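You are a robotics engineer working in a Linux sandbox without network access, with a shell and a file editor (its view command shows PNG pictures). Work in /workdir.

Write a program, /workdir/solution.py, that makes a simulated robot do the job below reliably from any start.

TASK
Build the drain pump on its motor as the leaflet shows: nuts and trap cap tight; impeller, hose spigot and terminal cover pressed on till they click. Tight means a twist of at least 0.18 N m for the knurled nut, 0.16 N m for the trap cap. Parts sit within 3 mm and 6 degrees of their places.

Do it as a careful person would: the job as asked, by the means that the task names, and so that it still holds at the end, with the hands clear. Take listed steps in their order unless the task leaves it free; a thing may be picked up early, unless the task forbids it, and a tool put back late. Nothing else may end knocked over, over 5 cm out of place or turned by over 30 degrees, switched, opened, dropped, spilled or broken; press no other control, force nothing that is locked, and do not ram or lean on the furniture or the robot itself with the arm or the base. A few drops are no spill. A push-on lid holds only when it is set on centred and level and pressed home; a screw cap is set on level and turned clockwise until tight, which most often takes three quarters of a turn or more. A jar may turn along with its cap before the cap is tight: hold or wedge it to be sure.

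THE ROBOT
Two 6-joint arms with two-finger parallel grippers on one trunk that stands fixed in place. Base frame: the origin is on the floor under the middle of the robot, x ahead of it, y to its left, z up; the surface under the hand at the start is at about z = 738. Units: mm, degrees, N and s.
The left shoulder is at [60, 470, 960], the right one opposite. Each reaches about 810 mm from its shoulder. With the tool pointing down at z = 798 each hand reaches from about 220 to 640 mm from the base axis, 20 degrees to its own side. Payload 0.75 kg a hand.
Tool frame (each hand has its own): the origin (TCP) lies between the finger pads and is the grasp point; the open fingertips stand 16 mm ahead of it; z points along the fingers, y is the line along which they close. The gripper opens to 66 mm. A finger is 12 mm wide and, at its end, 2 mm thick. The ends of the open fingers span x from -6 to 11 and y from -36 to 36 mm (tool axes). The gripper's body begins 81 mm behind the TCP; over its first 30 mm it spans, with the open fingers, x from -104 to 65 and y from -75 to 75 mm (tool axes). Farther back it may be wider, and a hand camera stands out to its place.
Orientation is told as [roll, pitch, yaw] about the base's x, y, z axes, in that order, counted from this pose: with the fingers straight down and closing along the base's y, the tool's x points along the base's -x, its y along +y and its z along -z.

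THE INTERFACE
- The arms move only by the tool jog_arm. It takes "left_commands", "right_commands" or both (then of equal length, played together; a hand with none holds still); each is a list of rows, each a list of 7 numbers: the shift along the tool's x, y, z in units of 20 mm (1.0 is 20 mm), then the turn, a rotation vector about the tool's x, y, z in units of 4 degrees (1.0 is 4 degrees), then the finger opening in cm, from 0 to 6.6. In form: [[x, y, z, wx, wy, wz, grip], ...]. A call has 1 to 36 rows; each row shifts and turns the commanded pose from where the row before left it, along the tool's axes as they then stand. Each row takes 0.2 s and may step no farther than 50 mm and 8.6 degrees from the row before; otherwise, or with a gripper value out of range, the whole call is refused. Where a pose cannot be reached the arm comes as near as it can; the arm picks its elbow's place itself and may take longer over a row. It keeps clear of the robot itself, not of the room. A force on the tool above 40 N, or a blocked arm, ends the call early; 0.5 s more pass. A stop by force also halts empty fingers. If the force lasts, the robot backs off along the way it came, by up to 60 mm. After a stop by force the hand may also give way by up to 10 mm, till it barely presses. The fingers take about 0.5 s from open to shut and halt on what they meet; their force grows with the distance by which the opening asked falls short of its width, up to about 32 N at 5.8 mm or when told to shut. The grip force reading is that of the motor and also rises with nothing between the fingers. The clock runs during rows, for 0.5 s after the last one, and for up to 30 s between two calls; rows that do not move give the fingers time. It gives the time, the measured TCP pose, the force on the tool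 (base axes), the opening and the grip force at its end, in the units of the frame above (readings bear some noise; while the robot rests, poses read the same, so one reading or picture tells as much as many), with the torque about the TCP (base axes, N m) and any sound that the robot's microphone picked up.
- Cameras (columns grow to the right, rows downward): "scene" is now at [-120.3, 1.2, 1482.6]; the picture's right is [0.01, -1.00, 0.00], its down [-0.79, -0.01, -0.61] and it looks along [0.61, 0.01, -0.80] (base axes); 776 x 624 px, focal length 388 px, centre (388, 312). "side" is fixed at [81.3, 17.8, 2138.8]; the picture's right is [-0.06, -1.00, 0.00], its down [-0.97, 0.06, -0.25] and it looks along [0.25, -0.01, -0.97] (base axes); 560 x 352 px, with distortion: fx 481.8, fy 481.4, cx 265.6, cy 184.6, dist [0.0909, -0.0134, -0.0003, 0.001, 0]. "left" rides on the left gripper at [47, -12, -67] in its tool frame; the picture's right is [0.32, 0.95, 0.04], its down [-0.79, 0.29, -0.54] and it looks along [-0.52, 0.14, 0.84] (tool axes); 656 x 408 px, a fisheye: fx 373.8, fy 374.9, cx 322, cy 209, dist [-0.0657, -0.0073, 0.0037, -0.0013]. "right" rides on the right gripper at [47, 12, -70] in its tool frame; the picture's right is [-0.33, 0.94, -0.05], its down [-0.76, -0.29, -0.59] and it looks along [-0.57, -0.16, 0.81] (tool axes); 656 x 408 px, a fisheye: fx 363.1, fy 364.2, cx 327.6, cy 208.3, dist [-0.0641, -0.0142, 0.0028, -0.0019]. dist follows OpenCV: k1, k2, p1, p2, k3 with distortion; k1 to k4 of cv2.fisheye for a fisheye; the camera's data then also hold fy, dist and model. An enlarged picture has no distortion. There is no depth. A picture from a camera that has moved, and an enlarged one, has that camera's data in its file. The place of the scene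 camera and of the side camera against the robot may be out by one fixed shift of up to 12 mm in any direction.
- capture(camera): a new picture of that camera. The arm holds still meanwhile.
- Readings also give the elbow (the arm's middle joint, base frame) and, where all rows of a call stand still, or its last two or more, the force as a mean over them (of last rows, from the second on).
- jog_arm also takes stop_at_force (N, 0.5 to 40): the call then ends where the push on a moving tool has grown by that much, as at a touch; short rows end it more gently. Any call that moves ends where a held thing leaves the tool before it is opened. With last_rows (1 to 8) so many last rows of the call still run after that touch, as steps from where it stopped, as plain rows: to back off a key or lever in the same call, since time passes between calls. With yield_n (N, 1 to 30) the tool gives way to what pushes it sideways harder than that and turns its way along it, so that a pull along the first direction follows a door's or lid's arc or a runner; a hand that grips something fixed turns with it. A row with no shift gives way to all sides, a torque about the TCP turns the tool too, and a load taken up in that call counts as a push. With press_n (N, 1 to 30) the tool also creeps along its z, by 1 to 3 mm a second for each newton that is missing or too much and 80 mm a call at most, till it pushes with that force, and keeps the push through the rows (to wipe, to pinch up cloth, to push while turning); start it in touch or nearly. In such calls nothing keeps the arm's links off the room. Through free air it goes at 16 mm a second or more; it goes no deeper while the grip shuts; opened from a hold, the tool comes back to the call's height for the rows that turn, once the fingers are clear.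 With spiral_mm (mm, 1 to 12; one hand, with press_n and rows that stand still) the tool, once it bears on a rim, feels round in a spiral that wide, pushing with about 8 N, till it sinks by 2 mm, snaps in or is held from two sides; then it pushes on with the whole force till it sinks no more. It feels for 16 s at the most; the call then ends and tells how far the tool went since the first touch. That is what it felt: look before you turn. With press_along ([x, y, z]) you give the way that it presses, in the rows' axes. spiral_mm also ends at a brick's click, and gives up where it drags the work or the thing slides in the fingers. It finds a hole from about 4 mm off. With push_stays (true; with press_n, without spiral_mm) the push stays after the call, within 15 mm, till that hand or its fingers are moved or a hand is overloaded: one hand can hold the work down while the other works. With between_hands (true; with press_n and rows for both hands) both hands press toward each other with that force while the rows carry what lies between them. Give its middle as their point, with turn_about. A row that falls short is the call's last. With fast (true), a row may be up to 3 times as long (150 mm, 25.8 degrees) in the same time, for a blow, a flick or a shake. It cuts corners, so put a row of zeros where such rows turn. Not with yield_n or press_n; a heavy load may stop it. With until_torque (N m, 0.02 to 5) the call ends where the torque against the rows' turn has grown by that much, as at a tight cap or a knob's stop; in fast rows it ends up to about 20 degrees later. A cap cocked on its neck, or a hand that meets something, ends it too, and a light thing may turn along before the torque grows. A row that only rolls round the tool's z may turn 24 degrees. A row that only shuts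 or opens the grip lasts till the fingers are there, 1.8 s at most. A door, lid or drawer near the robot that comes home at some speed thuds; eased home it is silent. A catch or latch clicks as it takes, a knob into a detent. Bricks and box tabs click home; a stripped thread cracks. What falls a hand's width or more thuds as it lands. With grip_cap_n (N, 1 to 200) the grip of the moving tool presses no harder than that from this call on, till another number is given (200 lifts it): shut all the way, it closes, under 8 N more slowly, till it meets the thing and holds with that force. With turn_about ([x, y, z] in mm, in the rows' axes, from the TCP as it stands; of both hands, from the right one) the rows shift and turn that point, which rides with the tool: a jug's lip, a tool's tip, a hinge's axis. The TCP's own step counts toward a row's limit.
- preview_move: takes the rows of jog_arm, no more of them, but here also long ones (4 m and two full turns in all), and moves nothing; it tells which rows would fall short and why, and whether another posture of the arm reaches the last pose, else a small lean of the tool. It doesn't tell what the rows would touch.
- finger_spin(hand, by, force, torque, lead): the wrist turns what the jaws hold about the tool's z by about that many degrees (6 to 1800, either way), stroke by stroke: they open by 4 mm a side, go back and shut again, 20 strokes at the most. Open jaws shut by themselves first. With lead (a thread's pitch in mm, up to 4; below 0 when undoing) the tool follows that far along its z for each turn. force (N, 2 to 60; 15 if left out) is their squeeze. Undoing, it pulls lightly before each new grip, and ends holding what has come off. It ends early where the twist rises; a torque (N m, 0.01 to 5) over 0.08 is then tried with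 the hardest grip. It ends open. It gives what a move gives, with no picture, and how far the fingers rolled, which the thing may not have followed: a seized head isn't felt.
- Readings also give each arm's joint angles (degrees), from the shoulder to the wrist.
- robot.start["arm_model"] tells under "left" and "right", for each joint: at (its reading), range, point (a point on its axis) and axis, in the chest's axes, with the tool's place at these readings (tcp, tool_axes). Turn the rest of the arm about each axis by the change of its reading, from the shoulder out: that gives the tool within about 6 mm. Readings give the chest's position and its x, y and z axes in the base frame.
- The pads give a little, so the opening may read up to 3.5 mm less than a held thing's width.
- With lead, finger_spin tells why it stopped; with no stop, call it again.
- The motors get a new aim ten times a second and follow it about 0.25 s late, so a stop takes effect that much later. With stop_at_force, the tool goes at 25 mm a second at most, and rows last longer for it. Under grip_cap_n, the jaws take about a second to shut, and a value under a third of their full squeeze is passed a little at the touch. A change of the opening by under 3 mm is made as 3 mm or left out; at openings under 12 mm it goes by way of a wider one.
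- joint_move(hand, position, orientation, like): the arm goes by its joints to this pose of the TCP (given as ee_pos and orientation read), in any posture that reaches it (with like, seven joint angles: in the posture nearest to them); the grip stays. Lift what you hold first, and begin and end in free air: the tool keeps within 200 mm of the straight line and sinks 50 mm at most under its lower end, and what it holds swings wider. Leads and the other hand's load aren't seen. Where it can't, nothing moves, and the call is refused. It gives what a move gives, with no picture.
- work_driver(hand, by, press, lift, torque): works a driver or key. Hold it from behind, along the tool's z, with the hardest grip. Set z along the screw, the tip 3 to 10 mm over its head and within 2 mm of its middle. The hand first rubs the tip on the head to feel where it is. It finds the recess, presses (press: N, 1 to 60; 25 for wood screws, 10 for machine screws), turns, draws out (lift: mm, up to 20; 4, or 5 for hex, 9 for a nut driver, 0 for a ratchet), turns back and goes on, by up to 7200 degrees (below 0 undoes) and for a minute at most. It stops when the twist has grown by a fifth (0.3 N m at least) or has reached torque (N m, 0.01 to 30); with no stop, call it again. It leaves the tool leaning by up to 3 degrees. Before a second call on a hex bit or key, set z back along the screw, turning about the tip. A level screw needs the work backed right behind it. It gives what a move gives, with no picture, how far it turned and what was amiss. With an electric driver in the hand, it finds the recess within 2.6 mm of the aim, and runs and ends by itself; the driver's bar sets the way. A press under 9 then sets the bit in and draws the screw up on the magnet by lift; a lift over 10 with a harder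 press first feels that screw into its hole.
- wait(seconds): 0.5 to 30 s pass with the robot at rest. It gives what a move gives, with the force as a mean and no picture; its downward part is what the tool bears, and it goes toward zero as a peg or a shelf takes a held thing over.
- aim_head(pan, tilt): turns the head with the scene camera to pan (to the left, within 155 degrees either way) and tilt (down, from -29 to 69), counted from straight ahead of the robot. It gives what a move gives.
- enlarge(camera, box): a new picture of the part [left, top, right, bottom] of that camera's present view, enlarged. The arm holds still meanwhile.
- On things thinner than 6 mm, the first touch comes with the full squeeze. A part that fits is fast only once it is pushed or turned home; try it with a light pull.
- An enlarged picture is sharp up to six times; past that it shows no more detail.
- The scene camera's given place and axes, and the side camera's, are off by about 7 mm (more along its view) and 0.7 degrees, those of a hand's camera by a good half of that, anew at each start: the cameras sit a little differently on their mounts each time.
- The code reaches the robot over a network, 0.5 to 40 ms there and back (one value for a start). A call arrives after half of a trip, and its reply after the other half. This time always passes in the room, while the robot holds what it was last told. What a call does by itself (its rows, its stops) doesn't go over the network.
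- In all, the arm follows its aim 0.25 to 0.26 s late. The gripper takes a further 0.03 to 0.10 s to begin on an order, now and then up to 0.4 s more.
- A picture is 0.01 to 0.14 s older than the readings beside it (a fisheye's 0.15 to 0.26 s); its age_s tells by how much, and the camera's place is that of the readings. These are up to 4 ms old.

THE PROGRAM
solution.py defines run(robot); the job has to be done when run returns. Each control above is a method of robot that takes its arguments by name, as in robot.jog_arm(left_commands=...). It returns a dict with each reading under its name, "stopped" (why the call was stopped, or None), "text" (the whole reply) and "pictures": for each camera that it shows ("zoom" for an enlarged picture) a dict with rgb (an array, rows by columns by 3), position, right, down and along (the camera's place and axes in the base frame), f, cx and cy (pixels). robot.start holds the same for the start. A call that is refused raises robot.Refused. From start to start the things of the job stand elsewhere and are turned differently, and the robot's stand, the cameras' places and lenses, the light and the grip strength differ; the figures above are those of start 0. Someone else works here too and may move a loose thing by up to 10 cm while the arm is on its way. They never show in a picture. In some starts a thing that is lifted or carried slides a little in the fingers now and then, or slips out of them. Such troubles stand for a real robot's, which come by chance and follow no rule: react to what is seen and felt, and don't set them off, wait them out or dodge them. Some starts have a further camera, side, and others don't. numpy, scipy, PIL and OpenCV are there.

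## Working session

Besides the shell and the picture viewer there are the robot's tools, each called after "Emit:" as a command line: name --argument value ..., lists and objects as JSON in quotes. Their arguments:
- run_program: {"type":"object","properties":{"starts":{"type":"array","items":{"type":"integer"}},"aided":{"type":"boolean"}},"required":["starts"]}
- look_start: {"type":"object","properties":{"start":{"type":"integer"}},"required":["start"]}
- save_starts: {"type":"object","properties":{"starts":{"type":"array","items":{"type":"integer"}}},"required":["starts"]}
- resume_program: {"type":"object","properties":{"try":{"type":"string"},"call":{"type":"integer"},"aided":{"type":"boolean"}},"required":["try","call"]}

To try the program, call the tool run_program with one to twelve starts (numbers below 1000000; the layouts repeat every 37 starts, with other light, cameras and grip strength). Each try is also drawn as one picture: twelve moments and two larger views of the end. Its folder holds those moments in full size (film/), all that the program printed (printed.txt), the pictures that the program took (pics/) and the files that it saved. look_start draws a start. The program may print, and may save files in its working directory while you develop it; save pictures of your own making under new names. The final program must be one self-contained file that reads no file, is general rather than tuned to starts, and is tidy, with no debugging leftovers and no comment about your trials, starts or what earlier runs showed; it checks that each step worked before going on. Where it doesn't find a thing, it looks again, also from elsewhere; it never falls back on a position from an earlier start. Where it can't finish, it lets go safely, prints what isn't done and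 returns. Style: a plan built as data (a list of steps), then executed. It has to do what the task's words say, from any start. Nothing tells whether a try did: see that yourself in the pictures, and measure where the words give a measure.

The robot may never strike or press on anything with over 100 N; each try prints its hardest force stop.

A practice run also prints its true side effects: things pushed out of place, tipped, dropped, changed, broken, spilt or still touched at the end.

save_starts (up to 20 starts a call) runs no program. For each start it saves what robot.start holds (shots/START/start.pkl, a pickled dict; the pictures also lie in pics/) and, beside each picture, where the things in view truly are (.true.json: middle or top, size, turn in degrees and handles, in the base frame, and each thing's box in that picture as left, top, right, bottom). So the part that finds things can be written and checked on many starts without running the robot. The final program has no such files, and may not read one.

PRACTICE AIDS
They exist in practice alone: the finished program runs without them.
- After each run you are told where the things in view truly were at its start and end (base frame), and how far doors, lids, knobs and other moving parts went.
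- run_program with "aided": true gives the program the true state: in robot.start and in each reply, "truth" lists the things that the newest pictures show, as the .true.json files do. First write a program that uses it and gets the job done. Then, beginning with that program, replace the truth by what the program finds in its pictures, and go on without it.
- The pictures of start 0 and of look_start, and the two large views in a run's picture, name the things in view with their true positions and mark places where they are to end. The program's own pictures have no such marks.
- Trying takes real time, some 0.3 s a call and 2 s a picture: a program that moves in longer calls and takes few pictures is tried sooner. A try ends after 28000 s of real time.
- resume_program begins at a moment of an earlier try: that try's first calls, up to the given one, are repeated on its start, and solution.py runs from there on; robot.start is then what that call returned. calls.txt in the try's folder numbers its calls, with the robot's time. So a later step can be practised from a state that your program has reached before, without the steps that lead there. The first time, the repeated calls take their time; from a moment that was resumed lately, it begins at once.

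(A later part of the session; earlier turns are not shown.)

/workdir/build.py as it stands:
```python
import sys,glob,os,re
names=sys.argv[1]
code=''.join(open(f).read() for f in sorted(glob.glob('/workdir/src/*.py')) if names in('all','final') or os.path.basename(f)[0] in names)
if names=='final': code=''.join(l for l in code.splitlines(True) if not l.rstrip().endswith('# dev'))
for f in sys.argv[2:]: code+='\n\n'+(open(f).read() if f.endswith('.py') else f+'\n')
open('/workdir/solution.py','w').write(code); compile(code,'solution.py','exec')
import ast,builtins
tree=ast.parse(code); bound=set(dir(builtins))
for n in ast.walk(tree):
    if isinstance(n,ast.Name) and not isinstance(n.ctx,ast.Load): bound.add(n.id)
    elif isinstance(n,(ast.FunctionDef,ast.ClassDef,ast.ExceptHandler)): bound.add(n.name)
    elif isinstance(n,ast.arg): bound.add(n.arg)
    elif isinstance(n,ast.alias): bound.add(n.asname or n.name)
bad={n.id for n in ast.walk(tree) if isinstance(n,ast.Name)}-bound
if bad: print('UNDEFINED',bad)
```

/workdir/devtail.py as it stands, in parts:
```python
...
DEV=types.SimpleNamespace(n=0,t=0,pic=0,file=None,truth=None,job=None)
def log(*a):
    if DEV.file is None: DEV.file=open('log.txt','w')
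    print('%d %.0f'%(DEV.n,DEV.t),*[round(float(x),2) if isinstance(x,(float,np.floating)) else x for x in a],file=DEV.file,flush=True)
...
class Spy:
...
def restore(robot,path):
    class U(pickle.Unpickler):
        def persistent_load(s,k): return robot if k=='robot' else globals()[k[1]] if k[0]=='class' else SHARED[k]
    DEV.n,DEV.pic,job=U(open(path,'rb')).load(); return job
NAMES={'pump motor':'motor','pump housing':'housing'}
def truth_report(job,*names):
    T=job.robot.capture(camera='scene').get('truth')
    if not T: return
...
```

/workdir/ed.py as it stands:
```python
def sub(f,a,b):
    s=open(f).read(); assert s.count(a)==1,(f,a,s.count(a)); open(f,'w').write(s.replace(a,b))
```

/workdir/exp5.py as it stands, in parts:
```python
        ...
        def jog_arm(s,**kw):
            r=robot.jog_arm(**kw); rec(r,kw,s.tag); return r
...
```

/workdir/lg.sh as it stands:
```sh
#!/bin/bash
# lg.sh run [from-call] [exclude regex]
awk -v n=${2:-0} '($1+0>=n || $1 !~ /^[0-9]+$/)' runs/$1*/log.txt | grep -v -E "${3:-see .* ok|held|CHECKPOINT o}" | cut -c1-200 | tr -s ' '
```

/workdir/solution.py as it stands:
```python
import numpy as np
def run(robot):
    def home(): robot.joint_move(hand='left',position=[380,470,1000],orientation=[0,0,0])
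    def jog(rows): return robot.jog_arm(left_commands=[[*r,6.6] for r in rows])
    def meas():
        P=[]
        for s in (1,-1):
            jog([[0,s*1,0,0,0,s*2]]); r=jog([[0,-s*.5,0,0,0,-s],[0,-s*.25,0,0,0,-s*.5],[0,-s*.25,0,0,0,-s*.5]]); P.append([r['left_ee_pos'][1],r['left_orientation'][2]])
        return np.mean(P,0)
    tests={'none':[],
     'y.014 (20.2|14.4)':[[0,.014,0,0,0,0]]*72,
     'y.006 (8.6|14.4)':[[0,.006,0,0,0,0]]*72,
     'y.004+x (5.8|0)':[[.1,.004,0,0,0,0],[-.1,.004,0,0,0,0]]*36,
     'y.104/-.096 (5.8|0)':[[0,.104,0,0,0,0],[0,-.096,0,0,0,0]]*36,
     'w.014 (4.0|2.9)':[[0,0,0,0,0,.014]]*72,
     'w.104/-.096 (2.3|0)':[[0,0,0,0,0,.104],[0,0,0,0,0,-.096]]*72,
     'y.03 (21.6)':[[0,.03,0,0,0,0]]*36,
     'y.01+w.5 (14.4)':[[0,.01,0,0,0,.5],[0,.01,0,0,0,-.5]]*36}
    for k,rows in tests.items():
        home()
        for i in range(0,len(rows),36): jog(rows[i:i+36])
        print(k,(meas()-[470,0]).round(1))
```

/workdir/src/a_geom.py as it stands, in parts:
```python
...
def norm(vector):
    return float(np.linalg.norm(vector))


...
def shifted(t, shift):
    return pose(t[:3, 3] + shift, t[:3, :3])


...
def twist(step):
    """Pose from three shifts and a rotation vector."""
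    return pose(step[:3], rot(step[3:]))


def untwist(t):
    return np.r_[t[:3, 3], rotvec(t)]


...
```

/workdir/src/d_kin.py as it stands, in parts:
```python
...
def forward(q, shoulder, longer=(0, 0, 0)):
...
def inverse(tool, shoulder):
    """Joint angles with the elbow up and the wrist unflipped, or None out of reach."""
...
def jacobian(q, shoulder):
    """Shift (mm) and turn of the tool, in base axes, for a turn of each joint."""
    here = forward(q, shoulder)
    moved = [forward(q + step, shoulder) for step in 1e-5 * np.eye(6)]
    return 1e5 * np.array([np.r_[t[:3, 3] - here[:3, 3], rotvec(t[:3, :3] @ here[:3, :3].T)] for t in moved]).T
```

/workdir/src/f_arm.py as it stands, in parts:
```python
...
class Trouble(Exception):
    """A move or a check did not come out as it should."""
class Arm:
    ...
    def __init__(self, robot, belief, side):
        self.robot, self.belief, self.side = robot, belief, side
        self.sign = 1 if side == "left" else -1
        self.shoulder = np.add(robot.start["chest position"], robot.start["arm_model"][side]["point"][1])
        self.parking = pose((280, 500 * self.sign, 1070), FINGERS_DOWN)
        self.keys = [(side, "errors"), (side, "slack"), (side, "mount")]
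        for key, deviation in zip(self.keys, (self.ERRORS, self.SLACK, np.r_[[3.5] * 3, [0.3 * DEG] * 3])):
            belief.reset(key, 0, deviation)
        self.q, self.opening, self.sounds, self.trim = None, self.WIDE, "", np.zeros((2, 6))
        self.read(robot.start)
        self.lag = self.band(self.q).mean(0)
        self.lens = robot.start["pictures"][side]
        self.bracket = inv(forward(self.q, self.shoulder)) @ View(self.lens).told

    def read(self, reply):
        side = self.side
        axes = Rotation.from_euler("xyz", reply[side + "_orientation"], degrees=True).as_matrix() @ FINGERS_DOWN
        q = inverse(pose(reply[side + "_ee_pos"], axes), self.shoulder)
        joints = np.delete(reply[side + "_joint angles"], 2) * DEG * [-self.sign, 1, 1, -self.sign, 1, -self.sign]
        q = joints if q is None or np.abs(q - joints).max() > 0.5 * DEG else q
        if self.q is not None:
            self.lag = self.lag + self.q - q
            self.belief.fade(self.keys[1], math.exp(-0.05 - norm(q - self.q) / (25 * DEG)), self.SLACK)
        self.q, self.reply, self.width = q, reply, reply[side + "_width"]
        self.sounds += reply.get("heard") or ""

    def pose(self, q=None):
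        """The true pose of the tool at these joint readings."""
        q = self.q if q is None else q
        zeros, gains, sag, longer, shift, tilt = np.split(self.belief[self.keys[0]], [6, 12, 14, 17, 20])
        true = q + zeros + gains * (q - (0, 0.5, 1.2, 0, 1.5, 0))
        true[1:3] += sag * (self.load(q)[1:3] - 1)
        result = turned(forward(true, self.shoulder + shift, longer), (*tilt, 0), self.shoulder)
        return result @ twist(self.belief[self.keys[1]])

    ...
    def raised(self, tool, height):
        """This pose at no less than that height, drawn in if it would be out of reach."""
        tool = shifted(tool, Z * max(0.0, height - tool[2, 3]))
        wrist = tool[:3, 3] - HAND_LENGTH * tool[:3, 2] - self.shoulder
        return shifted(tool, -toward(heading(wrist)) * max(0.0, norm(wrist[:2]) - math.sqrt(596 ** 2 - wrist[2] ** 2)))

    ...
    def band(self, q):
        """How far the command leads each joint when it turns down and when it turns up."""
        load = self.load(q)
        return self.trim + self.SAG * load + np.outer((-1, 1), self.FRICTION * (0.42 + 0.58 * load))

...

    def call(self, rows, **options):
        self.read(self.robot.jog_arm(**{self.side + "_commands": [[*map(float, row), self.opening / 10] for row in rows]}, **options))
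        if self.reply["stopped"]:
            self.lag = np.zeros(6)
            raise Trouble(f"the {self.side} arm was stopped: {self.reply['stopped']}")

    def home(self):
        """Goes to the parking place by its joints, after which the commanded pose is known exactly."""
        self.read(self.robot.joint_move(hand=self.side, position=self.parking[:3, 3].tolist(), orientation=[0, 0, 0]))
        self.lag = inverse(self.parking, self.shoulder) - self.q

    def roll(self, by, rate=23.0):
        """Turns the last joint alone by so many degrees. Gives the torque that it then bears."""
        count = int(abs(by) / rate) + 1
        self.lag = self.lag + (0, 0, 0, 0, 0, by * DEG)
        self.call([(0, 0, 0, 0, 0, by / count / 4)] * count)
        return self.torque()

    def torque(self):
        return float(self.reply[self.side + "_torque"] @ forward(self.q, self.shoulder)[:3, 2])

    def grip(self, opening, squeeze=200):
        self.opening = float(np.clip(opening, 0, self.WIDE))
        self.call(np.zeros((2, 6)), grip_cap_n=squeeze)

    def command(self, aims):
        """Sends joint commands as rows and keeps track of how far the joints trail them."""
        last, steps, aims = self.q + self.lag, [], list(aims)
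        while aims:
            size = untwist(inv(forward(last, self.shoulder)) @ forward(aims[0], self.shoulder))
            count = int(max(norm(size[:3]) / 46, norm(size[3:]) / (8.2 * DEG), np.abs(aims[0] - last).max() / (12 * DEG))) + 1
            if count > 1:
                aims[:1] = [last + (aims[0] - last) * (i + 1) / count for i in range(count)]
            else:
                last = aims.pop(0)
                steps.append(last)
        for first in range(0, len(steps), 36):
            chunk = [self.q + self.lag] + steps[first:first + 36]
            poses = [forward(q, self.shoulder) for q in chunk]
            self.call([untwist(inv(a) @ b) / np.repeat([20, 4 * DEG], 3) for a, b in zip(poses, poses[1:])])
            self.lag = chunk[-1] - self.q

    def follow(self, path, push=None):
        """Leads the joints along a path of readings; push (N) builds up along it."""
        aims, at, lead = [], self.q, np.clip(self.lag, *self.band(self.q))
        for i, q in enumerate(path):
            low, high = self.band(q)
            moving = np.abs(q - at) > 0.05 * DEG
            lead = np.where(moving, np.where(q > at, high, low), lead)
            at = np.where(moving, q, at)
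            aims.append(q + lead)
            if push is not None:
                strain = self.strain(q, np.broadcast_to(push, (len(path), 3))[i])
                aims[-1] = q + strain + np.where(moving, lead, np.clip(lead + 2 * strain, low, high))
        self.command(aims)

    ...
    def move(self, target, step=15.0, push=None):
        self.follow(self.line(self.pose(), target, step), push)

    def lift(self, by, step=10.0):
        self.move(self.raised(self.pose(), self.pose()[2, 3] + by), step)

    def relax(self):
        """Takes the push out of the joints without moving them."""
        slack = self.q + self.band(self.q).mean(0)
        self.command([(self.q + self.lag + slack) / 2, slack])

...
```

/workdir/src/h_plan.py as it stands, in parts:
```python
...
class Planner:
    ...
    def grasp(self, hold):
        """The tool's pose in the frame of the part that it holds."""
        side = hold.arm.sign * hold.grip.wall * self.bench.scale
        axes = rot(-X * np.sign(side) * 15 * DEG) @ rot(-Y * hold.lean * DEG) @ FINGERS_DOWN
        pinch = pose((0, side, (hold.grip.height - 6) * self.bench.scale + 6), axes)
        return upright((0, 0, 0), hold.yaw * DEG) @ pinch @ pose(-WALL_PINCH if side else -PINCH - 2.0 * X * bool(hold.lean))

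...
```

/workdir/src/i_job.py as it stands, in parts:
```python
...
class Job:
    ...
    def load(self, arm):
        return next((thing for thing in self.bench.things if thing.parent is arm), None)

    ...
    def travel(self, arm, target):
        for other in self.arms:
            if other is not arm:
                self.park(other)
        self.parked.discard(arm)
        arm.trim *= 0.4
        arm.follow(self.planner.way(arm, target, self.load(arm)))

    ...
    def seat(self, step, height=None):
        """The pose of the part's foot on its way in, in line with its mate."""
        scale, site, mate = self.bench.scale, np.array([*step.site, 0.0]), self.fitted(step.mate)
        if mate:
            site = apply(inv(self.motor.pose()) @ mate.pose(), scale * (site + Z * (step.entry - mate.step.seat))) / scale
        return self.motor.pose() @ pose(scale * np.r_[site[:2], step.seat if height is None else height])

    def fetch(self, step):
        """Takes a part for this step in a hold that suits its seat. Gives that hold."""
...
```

```bash
cd /workdir && ./lg.sh 026 | head -60; echo; ./lg.sh 027 | head -120
```

```text
6 8 fingers 0.93 [ 5.69 -2.35 -0.79 0. 0. 0. ]
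27 44 fingers 0.88 [ 3.32 -2.2 -2.76 0.01 -0.01 -0.01]
44 69 CHECKPOINT 0 call 44
44 69 pick magnet rotor left (0, 225, Grip(height=50, width=13, wall=0))
51 86 settle 1 [ 0.14 0.08 -0.65] [-0. -0.01 -0.03 -0.01 0.07 0.05]
52 87 at [ 0.18 0.73 -0.37]
53 89 width 12.1 13.35 19.4
58 98 settle 1 [ 0.68 0.77 -0.99] [-0.01 0.04 -0.27 -0.05 0.15 0.07]
63 104 settle 2 [-0.31 0.18 1.3 ] [-0. 0.01 0.04 -0.07 0.06 0.1 ]
64 108 lowered [ 0.06 -0.91 1.08] -0.95
70 115 seated [ 0.05 -0.72 -0.14] [ 0.02 -0.29]
70 115 seated [ 0.05 -0.69 -0. ] [-0.02 -0.15]
71 115 TRUTH magnet rotor [-0.6 0.2 47.7] foot [16.6 79.8] tilt 0 yaw 69.0 motor [297.0, 35.0, 808.0] 173.0
71 115 CHECKPOINT 1 call 71
71 115 pick shaft seal right (0, 60, Grip(height=13, width=33, wall=0))
78 130 settle 2 [-0.44 0.52 0.85] [-0.01 0. -0.2 -0.01 0.05 -0.11]
79 131 at [-0.69 0.31 -0.29]
80 133 width 28.8 33.91 3.1
85 141 settle 0 [0.65 0.03 0.04] [-0. 0. -0.08 -0.01 0.02 -0.04]
93 152 settle 5 [-0.17 0.69 0.62] [ 0.02 -0.08 -0.03 -0.13 0. 0.01]
94 156 lowered [ 0.46 -0.72 6.58] 6.4
95 157 lowered [ 0.46 -0.75 6.48] 6.3
96 158 lowered [ 0.32 -0.69 6.47] 6.29
102 165 settle 2 [-0.11 0.28 0.21] [ 0.01 -0.28 0.28 -0.18 -0.06 -0.01]
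103 169 lowered [ 0.75 -1.07 6.49] 6.32
104 170 lowered [ 0.71 -1. 6.49] 6.31
105 170 lowered [ 0.6 -0.91 6.49] 6.31
113 182 settle 4 [ 0.42 -0.17 -1.58] [-0.03 -0.57 0.44 -0.27 -0.32 -0.07]
114 185 lowered [-0.14 -0.83 6.9 ] 6.71
115 186 lowered [-0.16 -0.96 6.79] 6.61
116 187 lowered [-0.06 -1.88 6.8 ] 6.61
124 198 settle 4 [0.14 0.6 0.53] [-0.01 -0.33 0.37 -0.19 -0.02 -0. ]
125 201 lowered [ 1.21 -1.16 6.81] 6.62
126 202 lowered [ 1.13 -0.76 6.8 ] 6.61
127 203 lowered [ 1.13 -0.76 6.8 ] 6.61
135 214 settle 4 [-0.05 0.75 0.45] [-0.07 -0.37 0.7 -0.26 -0.32 -0.01]
136 218 lowered [-0.52 -0.99 7. ] 6.81
137 218 lowered [-0.46 -0.71 7.1 ] 6.9
138 219 lowered [-0.57 -0.69 6.99] 6.8
145 229 settle 3 [-0.55 0.57 -0.4 ] [-0.13 -0.43 0.42 -0.23 -0.23 -0.04]
146 232 lowered [ 0.24 -1.63 7.27] 7.07
147 233 lowered [ 0.24 -1.66 7.27] 7.07
148 234 lowered [ 0.25 -1.49 7.17] 6.98
150 237 Traceback (most recent call last):
 File "solution.py", line 1235, in g
 try: f(robot)
 ~^^^^^^^
 File "solution.py", line 1277, in run
 for i in STEPS: trial(job,i)
 ~~~~~^^^^^^^
 File "solution.py", line 1263, in trial
 job.insert(step,hold); checkpoint(job,'o%d'%i)
 ~~~~~~~~~~^^^^^^^^^^^
 File "solution.py", line 1144, in insert
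 raise Trouble(f"the {step.part} does not go in")
<run_path>.Trouble: the shaft seal does not go in


71 0 pick shaft seal right (0, 60, Grip(height=13, width=33, wall=0))
77 128 settle 1 [-0.49 -0.1 -1.14] [-0.02 -0.04 0. 0.03 -0.01 -0.09]
78 130 at [ 0.66 0.27 -0.11]
79 132 width 28.8 33.91 3.0
85 141 settle 1 [-0.42 -0.82 -1.48] [ 0.08 0. -0.24 -0.21 0.07 0.03]
88 144 settle 0 [-0.41 0.17 0.51] [ 0.08 0. -0.24 -0.21 0.07 0.03]
89 146 lowered [-0.73 -0.13 6.07] 0.2
95 153 seated [-0.51 -1.25 1.52] [-2.48 0.5 ]
95 153 seated [-0.69 -1.06 0.13] [-0.92 0.11]
96 153 TRUTH shaft seal [-0.3 -1.8 57.4] foot [65.2] tilt None yaw None motor [297.0, 35.0, 808.0] 173.0
96 153 CHECKPOINT 2 call 96
96 153 pick impeller right (0, 165, Grip(height=19.5, width=16, wall=0))
103 166 settle 3 [-1.14 0.51 -0.03] [ 0.12 0.23 -0.48 -0.02 0.06 0.03]
104 167 at [1.78 0.61 1.08]
105 168 width 15.0 16.44 32.9
110 176 settle 1 [ 0.92 -0.4 -0.94] [ 0.19 0.05 -0.16 -0.2 0.01 0.11]
118 187 settle 5 [ 0.23 -0.62 -1.37] [ 0.14 0.11 -0.36 -0.17 -0.06 0.03]
119 188 lowered [-0.35 -0.62 1.99] 0.44
120 189 push 4 [-0.79 -0.36 1.07] [-1.9, -1.7, 13.2]
121 190 ! jog_arm {'heard': 'snap'}
121 190 push 7 [-0.52 0.11 0.47] [-1.3, -4.6, 17.9]
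127 196 seated [-0.15 0.43 0.41] [0.25 0.21]
127 196 seated [-0.26 0.34 0.05] [0.1 0.11]
128 196 TRUTH impeller [-0.6 0.2 80.8] foot [70.1 92.5] tilt 0 yaw -113.0 motor [297.0, 35.0, 808.0] 173.0
128 196 CHECKPOINT 3 call 128
128 196 pick gasket ring left (0, 330, Grip(height=5, width=4, wall=26.8))
136 212 settle 3 [ 0.65 -0.54 0.11] [-0.12 -0.16 0.18 -0.04 0.04 -0.19]
137 213 at [-0.09 0.39 -1.29]
138 215 width 1.1 4.11 5.4
143 225 settle 1 [-0.3 1.08 0.59] [-0.05 0.18 -0.31 -0.03 0.34 -0.05]
149 233 settle 3 [-0.62 -0.29 1.18] [ 0.07 -0.02 -0.14 -0.28 0.34 0.26]
152 238 settle 2 [ 0.05 -0.54 0.38] [ 0.07 0.07 -0.42 -0.23 0.54 0.03]
153 240 ring [ 0.55 -0.98 1.96]
159 247 seated [ 0.06 -0.42 0.71] [ 0.97 -0.92]
159 247 seated [-0.14 -0.24 0.02] [ 0.08 -0.13]
160 247 TRUTH gasket ring [ 0.4 0.3 57.4] foot [60.4] tilt None yaw None motor [297.0, 35.0, 808.0] 173.0
160 247 CHECKPOINT 4 call 160
160 247 pick housing left (0, 105, Grip(height=72, width=48, wall=0))
166 256 settle 2 [-0.41 0.42 0.35] [-0.19 0.13 -0.28 -0.05 0.31 -0.13]
167 257 at [-0.14 0.39 1.19]
168 258 width 47.1 49.3 33.3
181 282 settle 8 [-1.29 1.86 -4.43] [-0.05 0.4 -0.7 -0.27 0.7 -0.02]
190 294 settle 6 [-0.51 0.71 -0.56] [-0.11 0.29 -0.7 -0.24 0.7 -0.05]
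191 298 lowered [-0.7 0.03 0.71] 0.7
197 304 seated [-0.3 -0.32 0.43] [0.01 0.01]
197 304 seated [-0.32 -0.26 0.12] [0. 0.01]
198 304 TRUTH pump housing [ 5.7 12.7 92.5] foot [ 54.5 130.5] tilt 0 yaw 173.0 motor [297.0, 35.0, 808.0] 173.0
198 304 CHECKPOINT 5 call 198
198 304 pick knurled nut left (0, 0, Grip(height=11.5, width=25, wall=0))
208 320 settle 6 [-0.46 -0.68 0.46] [-0.6 -0.49 -0.17 -0.16 0.7 -0.32]
209 322 at [-0.9 -0.9 0.07]
210 323 width 24.6 25.66 22.8
219 339 settle 5 [-1.19 0.35 -1.98] [ 0.03 0.69 -0.7 -0.32 0.7 -0.03]
231 358 settle 8 [-0.76 1.62 -3.78] [-0.09 0.68 -0.7 -0.26 0.7 -0.09]
232 360 lowered [-0.51 -0.81 6.59] 1.23
233 361 roll 124.69 q6 158.93 lag [-0.14 0.75 -1.29 -0. 1. 0.77] tq -0.04 pinch [-0.39 -0.06 16.21] 24.6 22.9
234 361 TRUTH knurled nut [ 0.9 60.2 115.9] foot [107.1 123.7] tilt 0 yaw 141.0 motor [297.0, 35.0, 808.0] 173.0
237 367 roll -320 q6 -160.23 lag [-0.1 -0.75 -2.28 -0.13 1.61 -0.88] tq 0.03 pinch [-0.37 -1.2 13.97] 33.7 0.1
240 373 roll 321.24 q6 159.46 lag [ 0.07 -0.04 -1.88 -0.07 1.56 0.67] tq 0.02 pinch [ 1.68 -0.7 8.16] 24.4 6.7
241 373 TRUTH knurled nut [ 0.6 60.3 114.9] foot [106.1 122.7] tilt 0 yaw -176.0 motor [296.0, 36.0, 808.0] 172.0
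244 379 roll -320 q6 -159.81 lag [-1.44 -0.67 -2.01 -1.35 1.67 -0.77] tq 0.09 pinch [-13.68 -9.85 7.94] 32.3 0.0
247 386 roll 320.77 q6 159.5 lag [-0.04 -0.16 -1.65 -0.16 1.33 0.53] tq -0.0 pinch [ 3.23 -3.28 -0.7 ] 0.0 18.7
248 386 TRUTH knurled nut [ 0.5 60.3 113.9] foot [106.1 122.7] tilt 0 yaw 125.0 motor [256.0, 9.0, 808.0] 168.0
251 392 roll -320 q6 -158.81 lag [-2.21 -0.73 -1.14 -1.87 0.92 -1.74] tq 0.4 pinch [-20.52 -16.61 2.92] 31.9 0.0
254 399 roll 320.43 q6 159.42 lag [ 0.07 -0.07 -1.48 -0.17 1.2 0.47] tq -0.02 pinch [-2.37 -6.76 -3.3 ] 0.0 11.0
255 399 TRUTH knurled nut [ 0.6 59.6 113.9] foot [106.1 122.7] tilt 0 yaw 121.0 motor [257.0, 9.0, 808.0] 164.0
258 404 roll -320 q6 -158.57 lag [-2.05 -0.62 -1.49 -1.72 1.18 -2.05] tq 0.32 pinch [-23.86 -19.58 -0.46] 32.1 0.1
261 411 roll 320.45 q6 159.32 lag [ 0.04 -0.14 -1.49 -0.1 1.26 0.51] tq 0.02 pinch [-4.5 -9.26 -7.95] 0.0 26.2
262 411 TRUTH knurled nut [ 1.2 60.2 113.9] foot [106.1 122.7] tilt 0 yaw 120.0 motor [258.0, 15.0, 808.0] 163.0
265 416 roll -320 q6 -158.36 lag [-2.15 -0.78 -1.13 -1.51 0.89 -2.37] tq 0.36 pinch [-26.26 -22. -4.89] 32.1 0.0
268 423 roll 320.81 q6 159.48 lag [-0.01 -0.08 -1.46 -0.19 1.17 0.6 ] tq -0.05 pinch [ -8.63 -12.21 -11.22] 0.0 0.0
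269 423 TRUTH knurled nut [ -0.4 59.9 113.9] foot [106.1 122.7] tilt 0 yaw 117.0 motor [259.0, 17.0, 808.0] 160.0
272 429 roll -320 q6 -158.86 lag [-1.94 -0.73 -1.25 -1.49 0.93 -1.7 ] tq 0.38 pinch [-28.27 -24.18 -8.34] 32.3 0.1
275 436 roll 320.64 q6 159.02 lag [ 0.07 -0.19 -1.44 -0.23 1.24 1.06] tq -0.04 pinch [ -8.21 -13.6 -16.67] 0.0 8.8
276 436 TRUTH knurled nut [ 0.5 60.2 113.9] foot [106.1 122.7] tilt 0 yaw 117.0 motor [259.0, 22.0, 808.0] 160.0
279 441 roll -320 q6 -158.85 lag [-2.05 -0.67 -1.27 -1.72 1.17 -2.17] tq 0.42 pinch [-29.79 -25.93 -13.32] 31.9 0.0
284 447 roll -100 q6 -173.95 lag [ -1.46 -1. -1.48 -0.21 1.58 -87.17] tq 0.19 pinch [-27.78 -22.66 -16.66] 33.4 0.1
286 449 roll 1.5 q6 -173.89 lag [ -0.53 -1.05 -1.55 0.27 1.35 -85.74] tq 0.01 pinch [-18.23 -17.79 -17.57] 0.0 23.8
287 450 roll 1.5 q6 -172.64 lag [ -0.44 -1.03 -1.83 0.14 1.48 -85.49] tq -0.03 pinch [-17.36 -18.31 -18.79] 0.0 23.3
288 451 roll 1.5 q6 -171.48 lag [ -0.47 -1.05 -1.78 0.21 1.4 -85.15] tq -0.06 pinch [-17.33 -18.41 -18.78] 0.0 23.3
289 452 roll 1.5 q6 -169.89 lag [ -0.45 -1.05 -1.78 0.22 1.37 -85.23] tq -0.05 pinch [-17.13 -18.38 -18.78] 0.0 23.7
290 453 roll 1.5 q6 -168.64 lag [ -0.41 -1.07 -1.75 0.19 1.32 -84.98] tq -0.11 pinch [-16.84 -18.25 -18.78] 0.0 23.3
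291 454 roll 1.5 q6 -166.83 lag [ -0.41 -1.04 -1.49 0.18 0.93 -85.29] tq -0.06 pinch [-16.82 -18.27 -17.27] 0.0 23.3
292 454 roll 1.5 q6 -165.37 lag [ -0.4 -1.08 -1.47 0.15 1.24 -85.25] tq -0.05 pinch [-17.5 -17.32 -17.38] 0.0 23.5
293 455 roll 1.5 q6 -163.67 lag [ -0.4 -1.08 -1.46 0.15 1.23 -85.45] tq -0.06 pinch [-17.5 -17.32 -17.38] 0.0 23.4
294 456 roll 1.5 q6 -162.27 lag [ -0.41 -1.08 -1.46 0.13 1.21 -85.36] tq -0.06 pinch [-17.58 -17.43 -17.38] 0.0 23.6
295 457 roll 1.5 q6 -160.97 lag [ -0.41 -1.02 -1.58 0.14 1.35 -85.15] tq -0.04 pinch [-17.6 -17.42 -17.38] 0.0 24.2
296 458 roll 1.5 q6 -159.18 lag [ -0.4 -1.08 -1.45 0.11 1.21 -85.44] tq -0.05 pinch [-17.59 -17.44 -17.38] 0.0 23.0
297 459 roll 1.5 q6 -157.88 lag [ -0.4 -1.02 -1.58 0.12 1.36 -85.24] tq -0.03 pinch [-17.6 -17.42 -17.38] 0.0 23.3
298 460 roll 1.5 q6 -156.16 lag [ -0.4 -1.04 -1.53 0.18 1.21 -85.47] tq -0.03 pinch [-17.25 -17.59 -17.38] 0.0 23.6
299 461 roll 1.5 q6 -154.71 lag [ -0.4 -1.06 -1.45 0.34 1.29 -85.42] tq 0.02 pinch [-17.16 -16.73 -17.16] 0.0 24.1
300 462 roll 1.5 q6 -153.21 lag [ -0.41 -1.07 -1.45 0.32 1.31 -85.42] tq -0.04 pinch [-17.26 -16.75 -17.26] 0.0 23.7
301 463 roll 1.5 q6 -151.61 lag [ -0.41 -1.04 -1.51 0.31 1.35 -85.51] tq -0.04 pinch [-17.25 -16.85 -17.27] 0.0 23.5
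302 464 roll 1.5 q6 -150.01 lag [ -0.41 -1.04 -1.52 0.3 1.37 -85.62] tq -0.01 pinch [-17.35 -16.86 -17.27] 0.0 23.8
303 464 roll 1.5 q6 -148.52 lag [ -0.41 -1.02 -1.55 0.28 1.41 -85.6 ] tq -0.05 pinch [-17.36 -16.86 -17.27] 0.0 23.7
304 465 roll 1.5 q6 -147.04 lag [ -0.4 -1.01 -1.58 0.26 1.44 -85.59] tq -0.02 pinch [-17.36 -16.86 -17.27] 0.0 22.6
305 466 roll 1.5 q6 -145.62 lag [ -0.4 -1.1 -1.41 0.26 1.24 -85.5 ] tq -0.06 pinch [-17.35 -16.87 -17.27] 0.0 23.7
306 467 roll 1.5 q6 -144.25 lag [ -0.39 -1.08 -1.45 0.22 1.29 -85.38] tq -0.04 pinch [-17.35 -16.87 -17.27] 0.0 23.6
307 468 roll 1.5 q6 -142.65 lag [ -0.39 -1.06 -1.49 0.21 1.35 -85.48] tq -0.04 pinch [-17.46 -16.89 -17.27] 0.0 23.2
308 468 TRUTH knurled nut [ -0.3 60.4 113.9] foot [106.1 122.7] tilt 0 yaw 115.0 motor [258.0, 16.0, 808.0] 157.0
```

```bash
cd /workdir && cat > exp4.py <<'E'
def run(robot):
    robot=Spy(robot); job=restore(robot,'/workdir/runs/027_start17/cp/4.pkl')
    arm=job.arms[0]
    def probe(t):
        q=arm.q.copy(); L=[]; b=np.array([1.5,3,2,2,2,2])*DEG; tr=arm.trim.copy(); arm.trim[:]=0
        for s in (1,-1,1,-1):
            arm.follow([q+s*b*k for k in (1,1,.6,.3,.1,0)]); L.append(arm.lag-arm.SAG*arm.load(arm.q))
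        d=np.mean(L,0); log(t,d/DEG,(jacobian(arm.q,arm.shoulder)@d)*[1,1,1,57,57,57]); arm.trim[:]=tr
    arm.lift(40); probe('start')
    log(robot.preview_move(left_commands=[[0,0,0,0,0,0,6.6],[0,0,60,0,0,0,6.6]]))
    call=Arm.call
    def spy(s,rows,**k):
        call(s,rows,**k); t=s.reply['text'].split('t:')[0]; log('   rows',len(rows),np.abs(np.array(rows)).max(0),t[:300].replace('\n',' '))
    Arm.call=spy
    step=PLAN[4]; hold=job.fetch(step); arm.lift(70); Arm.call=call; probe('picked'); Arm.call=spy
    job.travel(arm, arm.raised(job.seat(step, step.hover + 46) @ job.planner.grasp(hold), 0)); Arm.call=call; probe('carried')
    log(arm.reply['text'])
E
python build.py all devtail.py exp4.py "run=guarded(run)"
```

```text
(no output)
```

Emit:
resume_program --try "027_start17" --call 160 --aided true

```text
start 17: the program ran to its end; ended at 293 s after 27 calls; force stops 0; side effects: dp housing is still touched; picture: runs/031_start17/film.png
truly, at the start (base frame, mm): pump motor middle [297.0, 35.0, 808.0], turned 173.0 degrees; magnet rotor middle [524.0, 354.0, 782.0], turned 84.0 degrees; shaft seal middle [433.0, -96.0, 757.0]; gasket ring middle [337.0, 461.0, 753.0]; pump housing middle [409.0, 236.0, 788.0], turned -98.0 degrees; check valve middle [440.0, -11.0, 763.0], turned -73.0 degrees; coin strainer middle [252.0, -145.0, 770.0], turned 173.0 degrees; impeller middle [424.0, -330.0, 761.0], turned -103.0 degrees; knurled nut middle [307.0, 361.0, 758.0], turned -4.0 degrees; knurled nut middle [246.0, 462.0, 758.0], turned 44.0 degrees; knurled nut middle [231.0, -268.0, 758.0], turned 77.0 degrees; hose spigot middle [439.0, -212.0, 766.0], turned -125.0 degrees; trap cap middle [537.0, -256.0, 764.0], turned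 62.0 degrees; terminal cover middle [559.0, -148.0, 760.0], turned -122.0 degrees; rotor block middle [285.0, 219.0, 780.0], turned 94.0 degrees
truly, at the end (base frame, mm): pump motor middle [297.0, 35.0, 808.0], turned 173.0 degrees; magnet rotor middle [296.0, 22.0, 798.0], turned 64.0 degrees; shaft seal middle [297.0, 23.0, 808.0]; gasket ring middle [295.0, 22.0, 808.0]; pump housing middle [288.0, 16.0, 931.0], turned 173.0 degrees; check valve middle [440.0, -11.0, 763.0], turned -73.0 degrees; coin strainer middle [252.0, -145.0, 770.0], turned 173.0 degrees; impeller middle [296.0, 22.0, 832.0], turned -118.0 degrees; knurled nut middle [307.0, 361.0, 758.0], turned -4.0 degrees; knurled nut middle [246.0, 462.0, 758.0], turned 44.0 degrees; knurled nut middle [231.0, -268.0, 758.0], turned 77.0 degrees; hose spigot middle [439.0, -212.0, 766.0], turned -125.0 degrees; trap cap middle [537.0, -256.0, 764.0], turned 62.0 degrees; terminal cover middle [559.0, -148.0, 760.0], turned -122.0 degrees; rotor block middle [285.0, 219.0, 780.0], turned 94.0 degrees; leaflet middle [716.0, 52.0, 892.0], turned -87.0 degrees
```

```bash
cd /workdir && grep -v " see " runs/031*/log.txt | cut -c1-700 | tr -s ' '
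```

```text
165 256 start [-0.25 0.17 -0.5 0.18 0.35 -0.43] [-0.74 -2.01 1.11 0.05 -0.02 0.08]
166 256 {'stopped': None, 'text': 'left hand would fall short: row 2 (row 2: joint 2 at its end (1 is at the shoulder); short by 871.0 mm and 0.0 degrees; no clear posture reaches the last pose from here)', 'left hand would fall short': 'row 2 (row 2: joint 2 at its end (1 is at the shoulder); short by 871.0 mm and 0.0 degrees; no clear posture reaches the last pose from here)', 'truth': [{'name': 'pump motor', 'centre': [297.0, 35.0, 808.0], 'size': [154.0, 190.0, 118.0], 'yaw': 173.0, 'tilt': 0, 'foot_top_z': [749.0, 867.0]}, {'name': 'magnet rotor', 'centre': [296.0, 22.0, 798.0], 'size': [21.0, 21.0, 66.0], 'yaw': 64.0, 'tilt': 0, 'foot_top_z': [766.0, 831.0]}, {'name': 'shaft seal', 'ce
166 256 pick housing left (0, 105, Grip(height=72, width=48, wall=0))
167 259 rows 10 [1.35 1.42 0.28 0.67 0.31 0.35] 
168 260 rows 2 [0. 0. 0. 0. 0. 0.] 
171 263 rows 6 [0.24 0.28 0.35 0.05 0.36 0.03] 
172 265 rows 6 [0.36 0.26 1.41 0.26 0.7 0.09] 
173 266 rows 6 [0.36 0.21 1.4 0.26 0.7 0.09] 
174 268 rows 6 [0.39 0.19 1.41 0.26 0.72 0.1 ] 
174 268 settle 4 [ 0.83 0.73 -1.01] [-0.27 -0. -0.36 -0.24 0.37 -0.06]
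175 269 rows 4 [0.02 0.01 0.24 0.01 0.01 0.05] 
175 269 at [-0.71 0.17 -1.56]
176 270 rows 2 [0. 0. 0. 0. 0. 0.] 
176 270 width 47.1 49.3 32.8
177 272 rows 3 [0.4 0.14 1.34 0.38 0.54 0.01] 
178 274 rows 8 [0.03 0.06 0.44 0.05 0.06 0.03] 
182 281 picked [-0.28 0.07 -0.33 -0.01 0.23 -0.32] [-0.28 -2.22 1.09 -0.03 -0.03 0.05]
183 286 rows 22 [0.47 0.7 2.12 0.42 0.61 1.26] 
187 293 carried [-0.18 0.07 -0.42 0.03 0.29 -0.17] [-1.06 -1.23 1.56 -0.05 -0.05 -0. ]
187 293 t: 292.9
left_ee_pos: [296.2, 24.3, 975.0]
left_orientation: [1.8, 0.5, -86.7]
left_wrist_force: [-0.2, -2.3, 1.6]
left_torque: [-0.28, -0.1, 0.04]
left_width: 47.1
left_finger_force: 33.6
left_joint angles: [62.8, 30.6, 0.0, 61.9, -1.9, 87.3, -23.9]
left_elbow: [153.2, 288.9, 1188.0]
right_ee_pos: [281.0, -498.6, 1070.3]
right_orientation: [-0.6, -0.5, 1.1]
right_wrist_force: [9.0, -0.4, 4.0]
right_torque: [0.04, -0.3, 0.01]
right_width: 66.0
right_finger_force: 0.1
right_joint angles: [-6.9, -26.2, 0.0, 113.4, -0.6, 92.2, -8.1]
right_elbow: [-17.9, -461.2, 1256.1]
left joints allow a turn about the tool's z of: [150.0, -200.0]
chest position: [0.1, 0.1, 960.1]
chest axes: [[1.0, 0.0, 0.0], [0.0, 1.0, 0.0], [0.0, 0.0, 1.0]]
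head pan, tilt: [14.8, 57.7]
```

```bash
cd /workdir && cat > exp4.py <<'E'
def run(robot):
    robot=Spy(robot); job=Job(robot); arm,other=job.arms
    for a in job.arms: a.home()
    arm.parking=pose((330,80,980),FINGERS_DOWN); arm.home()
    def probe(t):
        q=arm.q.copy(); L=[]; b=np.array([2,4,3,3,3,3])*DEG
        for s in (1,-1,1,-1):
            arm.follow([q+s*b*k for k in (1,1,.6,.3,.1,0)]); L.append(arm.lag-arm.SAG*arm.load(arm.q))
        d=np.mean(L,0); log(t,d/DEG,(jacobian(arm.q,arm.shoulder)@d)*[1,1,1,57,57,57]); arm.home()
    probe('fresh'); q=arm.q.copy()
    back = np.array([-0.35, -0.7, -0.9, 1.0, 1.6, -1.2]) * DEG
    for k in range(30): arm.follow([q + back * share for share in (1, 1, 0.6, 0.3, 0.1, 0)])
    probe('settles')
    for k in range(30): arm.call(np.zeros((2,6)))
    probe('zeros')
    for k in range(30): robot.wait(seconds=.5)
    probe('waits')
    for k in range(15): other.call([[.3,0,0,0,0,0]]); other.call([[-.3,0,0,0,0,0]])
    probe('other')
    for k in range(4): arm.follow([q+np.array([50,-20,20,0,0,90])*DEG]); arm.follow([q])
    probe('travels')
    P=arm.pose()
    for k in range(8): arm.move(shifted(P,-20*Z),2.); arm.move(P,20.)
    probe('lowers')
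    for k in range(6): arm.roll(150); arm.relax(); arm.grip(30); arm.roll(-150); arm.grip(0,6); arm.follow([arm.q],-1.0*Z)
    log(arm.pose()[:3,3]-P[:3,3]); probe('screws')
E
python build.py all devtail.py exp4.py "run=guarded(run)"
```

```text
(no output)
```

Emit:
run_program --starts '[17]' --aided true

```text
start 17: the program ran to its end; ended at 313 s after 223 calls; force stops 0; side effects: none; picture: runs/032_start17/film.png
truly, at the start (base frame, mm): pump motor middle [297.0, 35.0, 808.0], turned 173.0 degrees; magnet rotor middle [524.0, 354.0, 782.0], turned 84.0 degrees; shaft seal middle [433.0, -96.0, 757.0]; gasket ring middle [337.0, 461.0, 753.0]; pump housing middle [409.0, 236.0, 788.0], turned -98.0 degrees; check valve middle [440.0, -11.0, 763.0], turned -73.0 degrees; coin strainer middle [252.0, -145.0, 770.0], turned 173.0 degrees; impeller middle [424.0, -330.0, 761.0], turned -103.0 degrees; knurled nut middle [307.0, 361.0, 758.0], turned -4.0 degrees; knurled nut middle [246.0, 462.0, 758.0], turned 44.0 degrees; knurled nut middle [231.0, -268.0, 758.0], turned 77.0 degrees; hose spigot middle [439.0, -212.0, 766.0], turned -125.0 degrees; trap cap middle [537.0, -256.0, 764.0], turned 62.0 degrees; terminal cover middle [559.0, -148.0, 760.0], turned -122.0 degrees; rotor block middle [285.0, 219.0, 780.0], turned 94.0 degrees
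truly, at the end (base frame, mm): pump motor middle [297.0, 35.0, 808.0], turned 173.0 degrees; magnet rotor middle [524.0, 354.0, 782.0], turned 84.0 degrees; shaft seal middle [433.0, -96.0, 757.0]; gasket ring middle [337.0, 461.0, 753.0]; pump housing middle [409.0, 236.0, 788.0], turned -98.0 degrees; check valve middle [440.0, -11.0, 763.0], turned -73.0 degrees; coin strainer middle [252.0, -145.0, 770.0], turned 173.0 degrees; impeller middle [424.0, -330.0, 761.0], turned -103.0 degrees; knurled nut middle [307.0, 361.0, 758.0], turned -4.0 degrees; knurled nut middle [246.0, 462.0, 758.0], turned 44.0 degrees; knurled nut middle [231.0, -268.0, 758.0], turned 77.0 degrees; hose spigot middle [439.0, -212.0, 766.0], turned -125.0 degrees; trap cap middle [537.0, -256.0, 764.0], turned 62.0 degrees; terminal cover middle [559.0, -148.0, 760.0], turned -122.0 degrees; rotor block middle [285.0, 219.0, 780.0], turned 94.0 degrees; leaflet middle [716.0, 52.0, 892.0], turned -87.0 degrees
```

```bash
cd /workdir && ./lg.sh 032
```

```text
7 14 fresh [-0.01 -0.04 -0. -0.05 0.01 -0.03] [-0.25 -0.12 0.3 -0.05 0.03 0.03]
42 74 settles [ 0.09 0.33 0.2 0. -0.5 0.29] [ 1.21 -0.44 -3.78 0.02 0.02 -0.2 ]
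77 111 zeros [-0.01 -0.01 -0. -0.03 0.1 0.02] [-0.37 0.16 0.15 0.05 0.07 -0.03]
112 150 waits [ 0.05 0.15 -0.13 -0.05 -0.02 0.08] [ 0.55 -0.4 -0.58 -0.03 0.05 -0.02]
147 181 other [ 0.06 -0.1 0.29 -0.12 -0.14 0.1 ] [-0.33 0.65 -0.67 -0.02 0.13 -0.02]
160 212 travels [-0.04 -0.04 -0.04 -0.06 0.09 -0.13] [-0.52 -0.2 0.52 -0.02 0.05 0.1 ]
181 250 lowers [ 0.18 0.12 -0.1 -0.1 0.02 0.06] [ 1.15 0.3 -0.48 -0.03 0.1 0.12]
218 304 [-2.3 0. -0.8]
222 312 screws [ 0.02 0.04 0.18 -0.03 -0.09 0.1 ] [-0.23 0.38 -1.3 0.09 0.11 -0.08]
```

```bash
cd /workdir && python - <<'E'
from ed import sub
f='src/f_arm.py'
sub(f,'''        self.read(robot.start)
        self.lag = self.band(self.q).mean(0)
''','''        self.read(robot.start)
        self.aimed(self.q + self.band(self.q).mean(0))
''')
sub(f,'''            self.lag = self.lag + self.q - q
''','')
sub(f,'''    def pose(self, q=None):''','''    def aimed(self, q):
        """Notes the joint angles that the robot is known to aim at."""
        self.aim, self.sent = q, forward(q, self.shoulder)

    def pose(self, q=None):''')
s=open(f).read()
a=s.index('    def call(self'); b=s.index('    def follow(self')
s=s[:a]+'''    def call(self, rows, **options):
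        rows = [[*map(float, row / np.repeat([20, 4], 3)), self.opening / 10] for row in rows]
        self.read(self.robot.jog_arm(**{self.side + "_commands": rows}, **options))
        if self.reply["stopped"]:
            self.aimed(self.q)
            raise Trouble(f"the {self.side} arm was stopped: {self.reply['stopped']}")

    def home(self):
        """Goes to the parking place by its joints, after which the commanded pose is known exactly."""
        self.read(self.robot.joint_move(hand=self.side, position=self.parking[:3, 3].tolist(), orientation=[0, 0, 0]))
        self.aimed(inverse(self.parking, self.shoulder))

    def torque(self):
        return float(self.reply[self.side + "_torque"] @ forward(self.q, self.shoulder)[:3, 2])

    def grip(self, opening, squeeze=200):
        self.opening = float(np.clip(opening, 0, self.WIDE))
        self.call(np.zeros((2, 6)), grip_cap_n=squeeze)

    def command(self, aims):
        """Sends joint commands as rows. The robot takes rows to 0.1 mm and 0.01 degrees, so each
        row makes up for the rounding of the one before."""
        rows, aims = [], list(aims)
        while aims:
            way, step = aims[0] - self.aim, untwist(inv(self.sent) @ forward(aims[0], self.shoulder))
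            count = max(norm(step[:3]) / 46, norm(step[3:]) / (8.2 * DEG), np.abs(way).max() / (12 * DEG))
            if not way[:5].any():
                step[:5], count = 0, abs(way[5]) / (23 * DEG)
            if count > 1:
                aims[:1] = [self.aim + way * share for share in np.linspace(0, 1, int(count) + 2)[1:]]
                continue
            rows.append(np.r_[step[:3].round(1), (step[3:] / DEG).round(2)])
            self.aim, self.sent = aims.pop(0), self.sent @ twist(rows[-1] * np.repeat([1, DEG], 3))
            if len(rows) == 36 or not aims:
                self.call(rows)
                rows = []

    def roll(self, by, rate=23.0):
        """Turns the last joint alone by so many degrees."""
        self.command([self.aim + (0, 0, 0, 0, 0, turn * DEG) for turn in np.linspace(0, by, int(abs(by) / rate) + 2)[1:]])

'''+s[b:]
open(f,'w').write(s)
sub(f,'np.clip(self.lag, *self.band(self.q))','np.clip(self.aim - self.q, *self.band(self.q))')
sub('devtail.py','SPIG=50','SPIG=50\nArm.lag=property(lambda s:s.aim-s.q)')
sub('devtail.py','DEV.n,DEV.pic,job=U(open(path,\'rb\')).load(); return job','''DEV.n,DEV.pic,job=U(open(path,'rb')).load()
    for a in job.arms:
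        if not hasattr(a,'aim'): a.aimed(a.q+a.__dict__['lag'])
    return job''')
s=open('exp4.py').read()
a=s.index("    for k in range(30): arm.call"); b=s.index("    for k in range(4): arm.follow")
open('exp4.py','w').write((s[:a]+s[b:]).replace('range(30)','range(50)'))
E
python build.py all devtail.py exp4.py "run=guarded(run)"
```

```text
(no output)
```

Emit:
run_program --starts '[17]' --aided true

```text
start 17: the program ran to its end; ended at 240 s after 138 calls; force stops 0; side effects: none; picture: runs/033_start17/film.png
truly, at the start (base frame, mm): pump motor middle [297.0, 35.0, 808.0], turned 173.0 degrees; magnet rotor middle [524.0, 354.0, 782.0], turned 84.0 degrees; shaft seal middle [433.0, -96.0, 757.0]; gasket ring middle [337.0, 461.0, 753.0]; pump housing middle [409.0, 236.0, 788.0], turned -98.0 degrees; check valve middle [440.0, -11.0, 763.0], turned -73.0 degrees; coin strainer middle [252.0, -145.0, 770.0], turned 173.0 degrees; impeller middle [424.0, -330.0, 761.0], turned -103.0 degrees; knurled nut middle [307.0, 361.0, 758.0], turned -4.0 degrees; knurled nut middle [246.0, 462.0, 758.0], turned 44.0 degrees; knurled nut middle [231.0, -268.0, 758.0], turned 77.0 degrees; hose spigot middle [439.0, -212.0, 766.0], turned -125.0 degrees; trap cap middle [537.0, -256.0, 764.0], turned 62.0 degrees; terminal cover middle [559.0, -148.0, 760.0], turned -122.0 degrees; rotor block middle [285.0, 219.0, 780.0], turned 94.0 degrees
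truly, at the end (base frame, mm): pump motor middle [297.0, 35.0, 808.0], turned 173.0 degrees; magnet rotor middle [524.0, 354.0, 782.0], turned 84.0 degrees; shaft seal middle [433.0, -96.0, 757.0]; gasket ring middle [337.0, 461.0, 753.0]; pump housing middle [409.0, 236.0, 788.0], turned -98.0 degrees; check valve middle [440.0, -11.0, 763.0], turned -73.0 degrees; coin strainer middle [252.0, -145.0, 770.0], turned 173.0 degrees; impeller middle [424.0, -330.0, 761.0], turned -103.0 degrees; knurled nut middle [307.0, 361.0, 758.0], turned -4.0 degrees; knurled nut middle [246.0, 462.0, 758.0], turned 44.0 degrees; knurled nut middle [231.0, -268.0, 758.0], turned 77.0 degrees; hose spigot middle [439.0, -212.0, 766.0], turned -125.0 degrees; trap cap middle [537.0, -256.0, 764.0], turned 62.0 degrees; terminal cover middle [559.0, -148.0, 760.0], turned -122.0 degrees; rotor block middle [285.0, 219.0, 780.0], turned 94.0 degrees; leaflet middle [716.0, 52.0, 892.0], turned -87.0 degrees
```

```bash
cd /workdir && ./lg.sh 033
```

```text
7 14 fresh [ 0.02 0.03 -0. -0.07 0.05 -0. ] [-0.18 0.08 -0.2 0.03 0.1 0.02]
62 109 settles [ 0.01 -0.09 0.32 -0. -0.19 0.11] [-0.3 0.6 -0.89 0.03 0.03 -0.1 ]
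75 140 travels [ 0.13 0.06 -0.06 -0.07 0.03 0.17] [ 0.77 0.33 -0.14 -0.02 0.07 -0.02]
96 177 lowers [ 0.03 -0.06 0.03 -0.01 0.06 0.03] [-0.05 0.4 0.32 0.03 0.03 0. ]
133 232 [-3.4 4.6 -9.3]
137 240 screws [ 0.06 -0.02 0.01 -0.13 0.09 0.03] [-0.15 0.31 0.1 -0.01 0.15 0.05]
```

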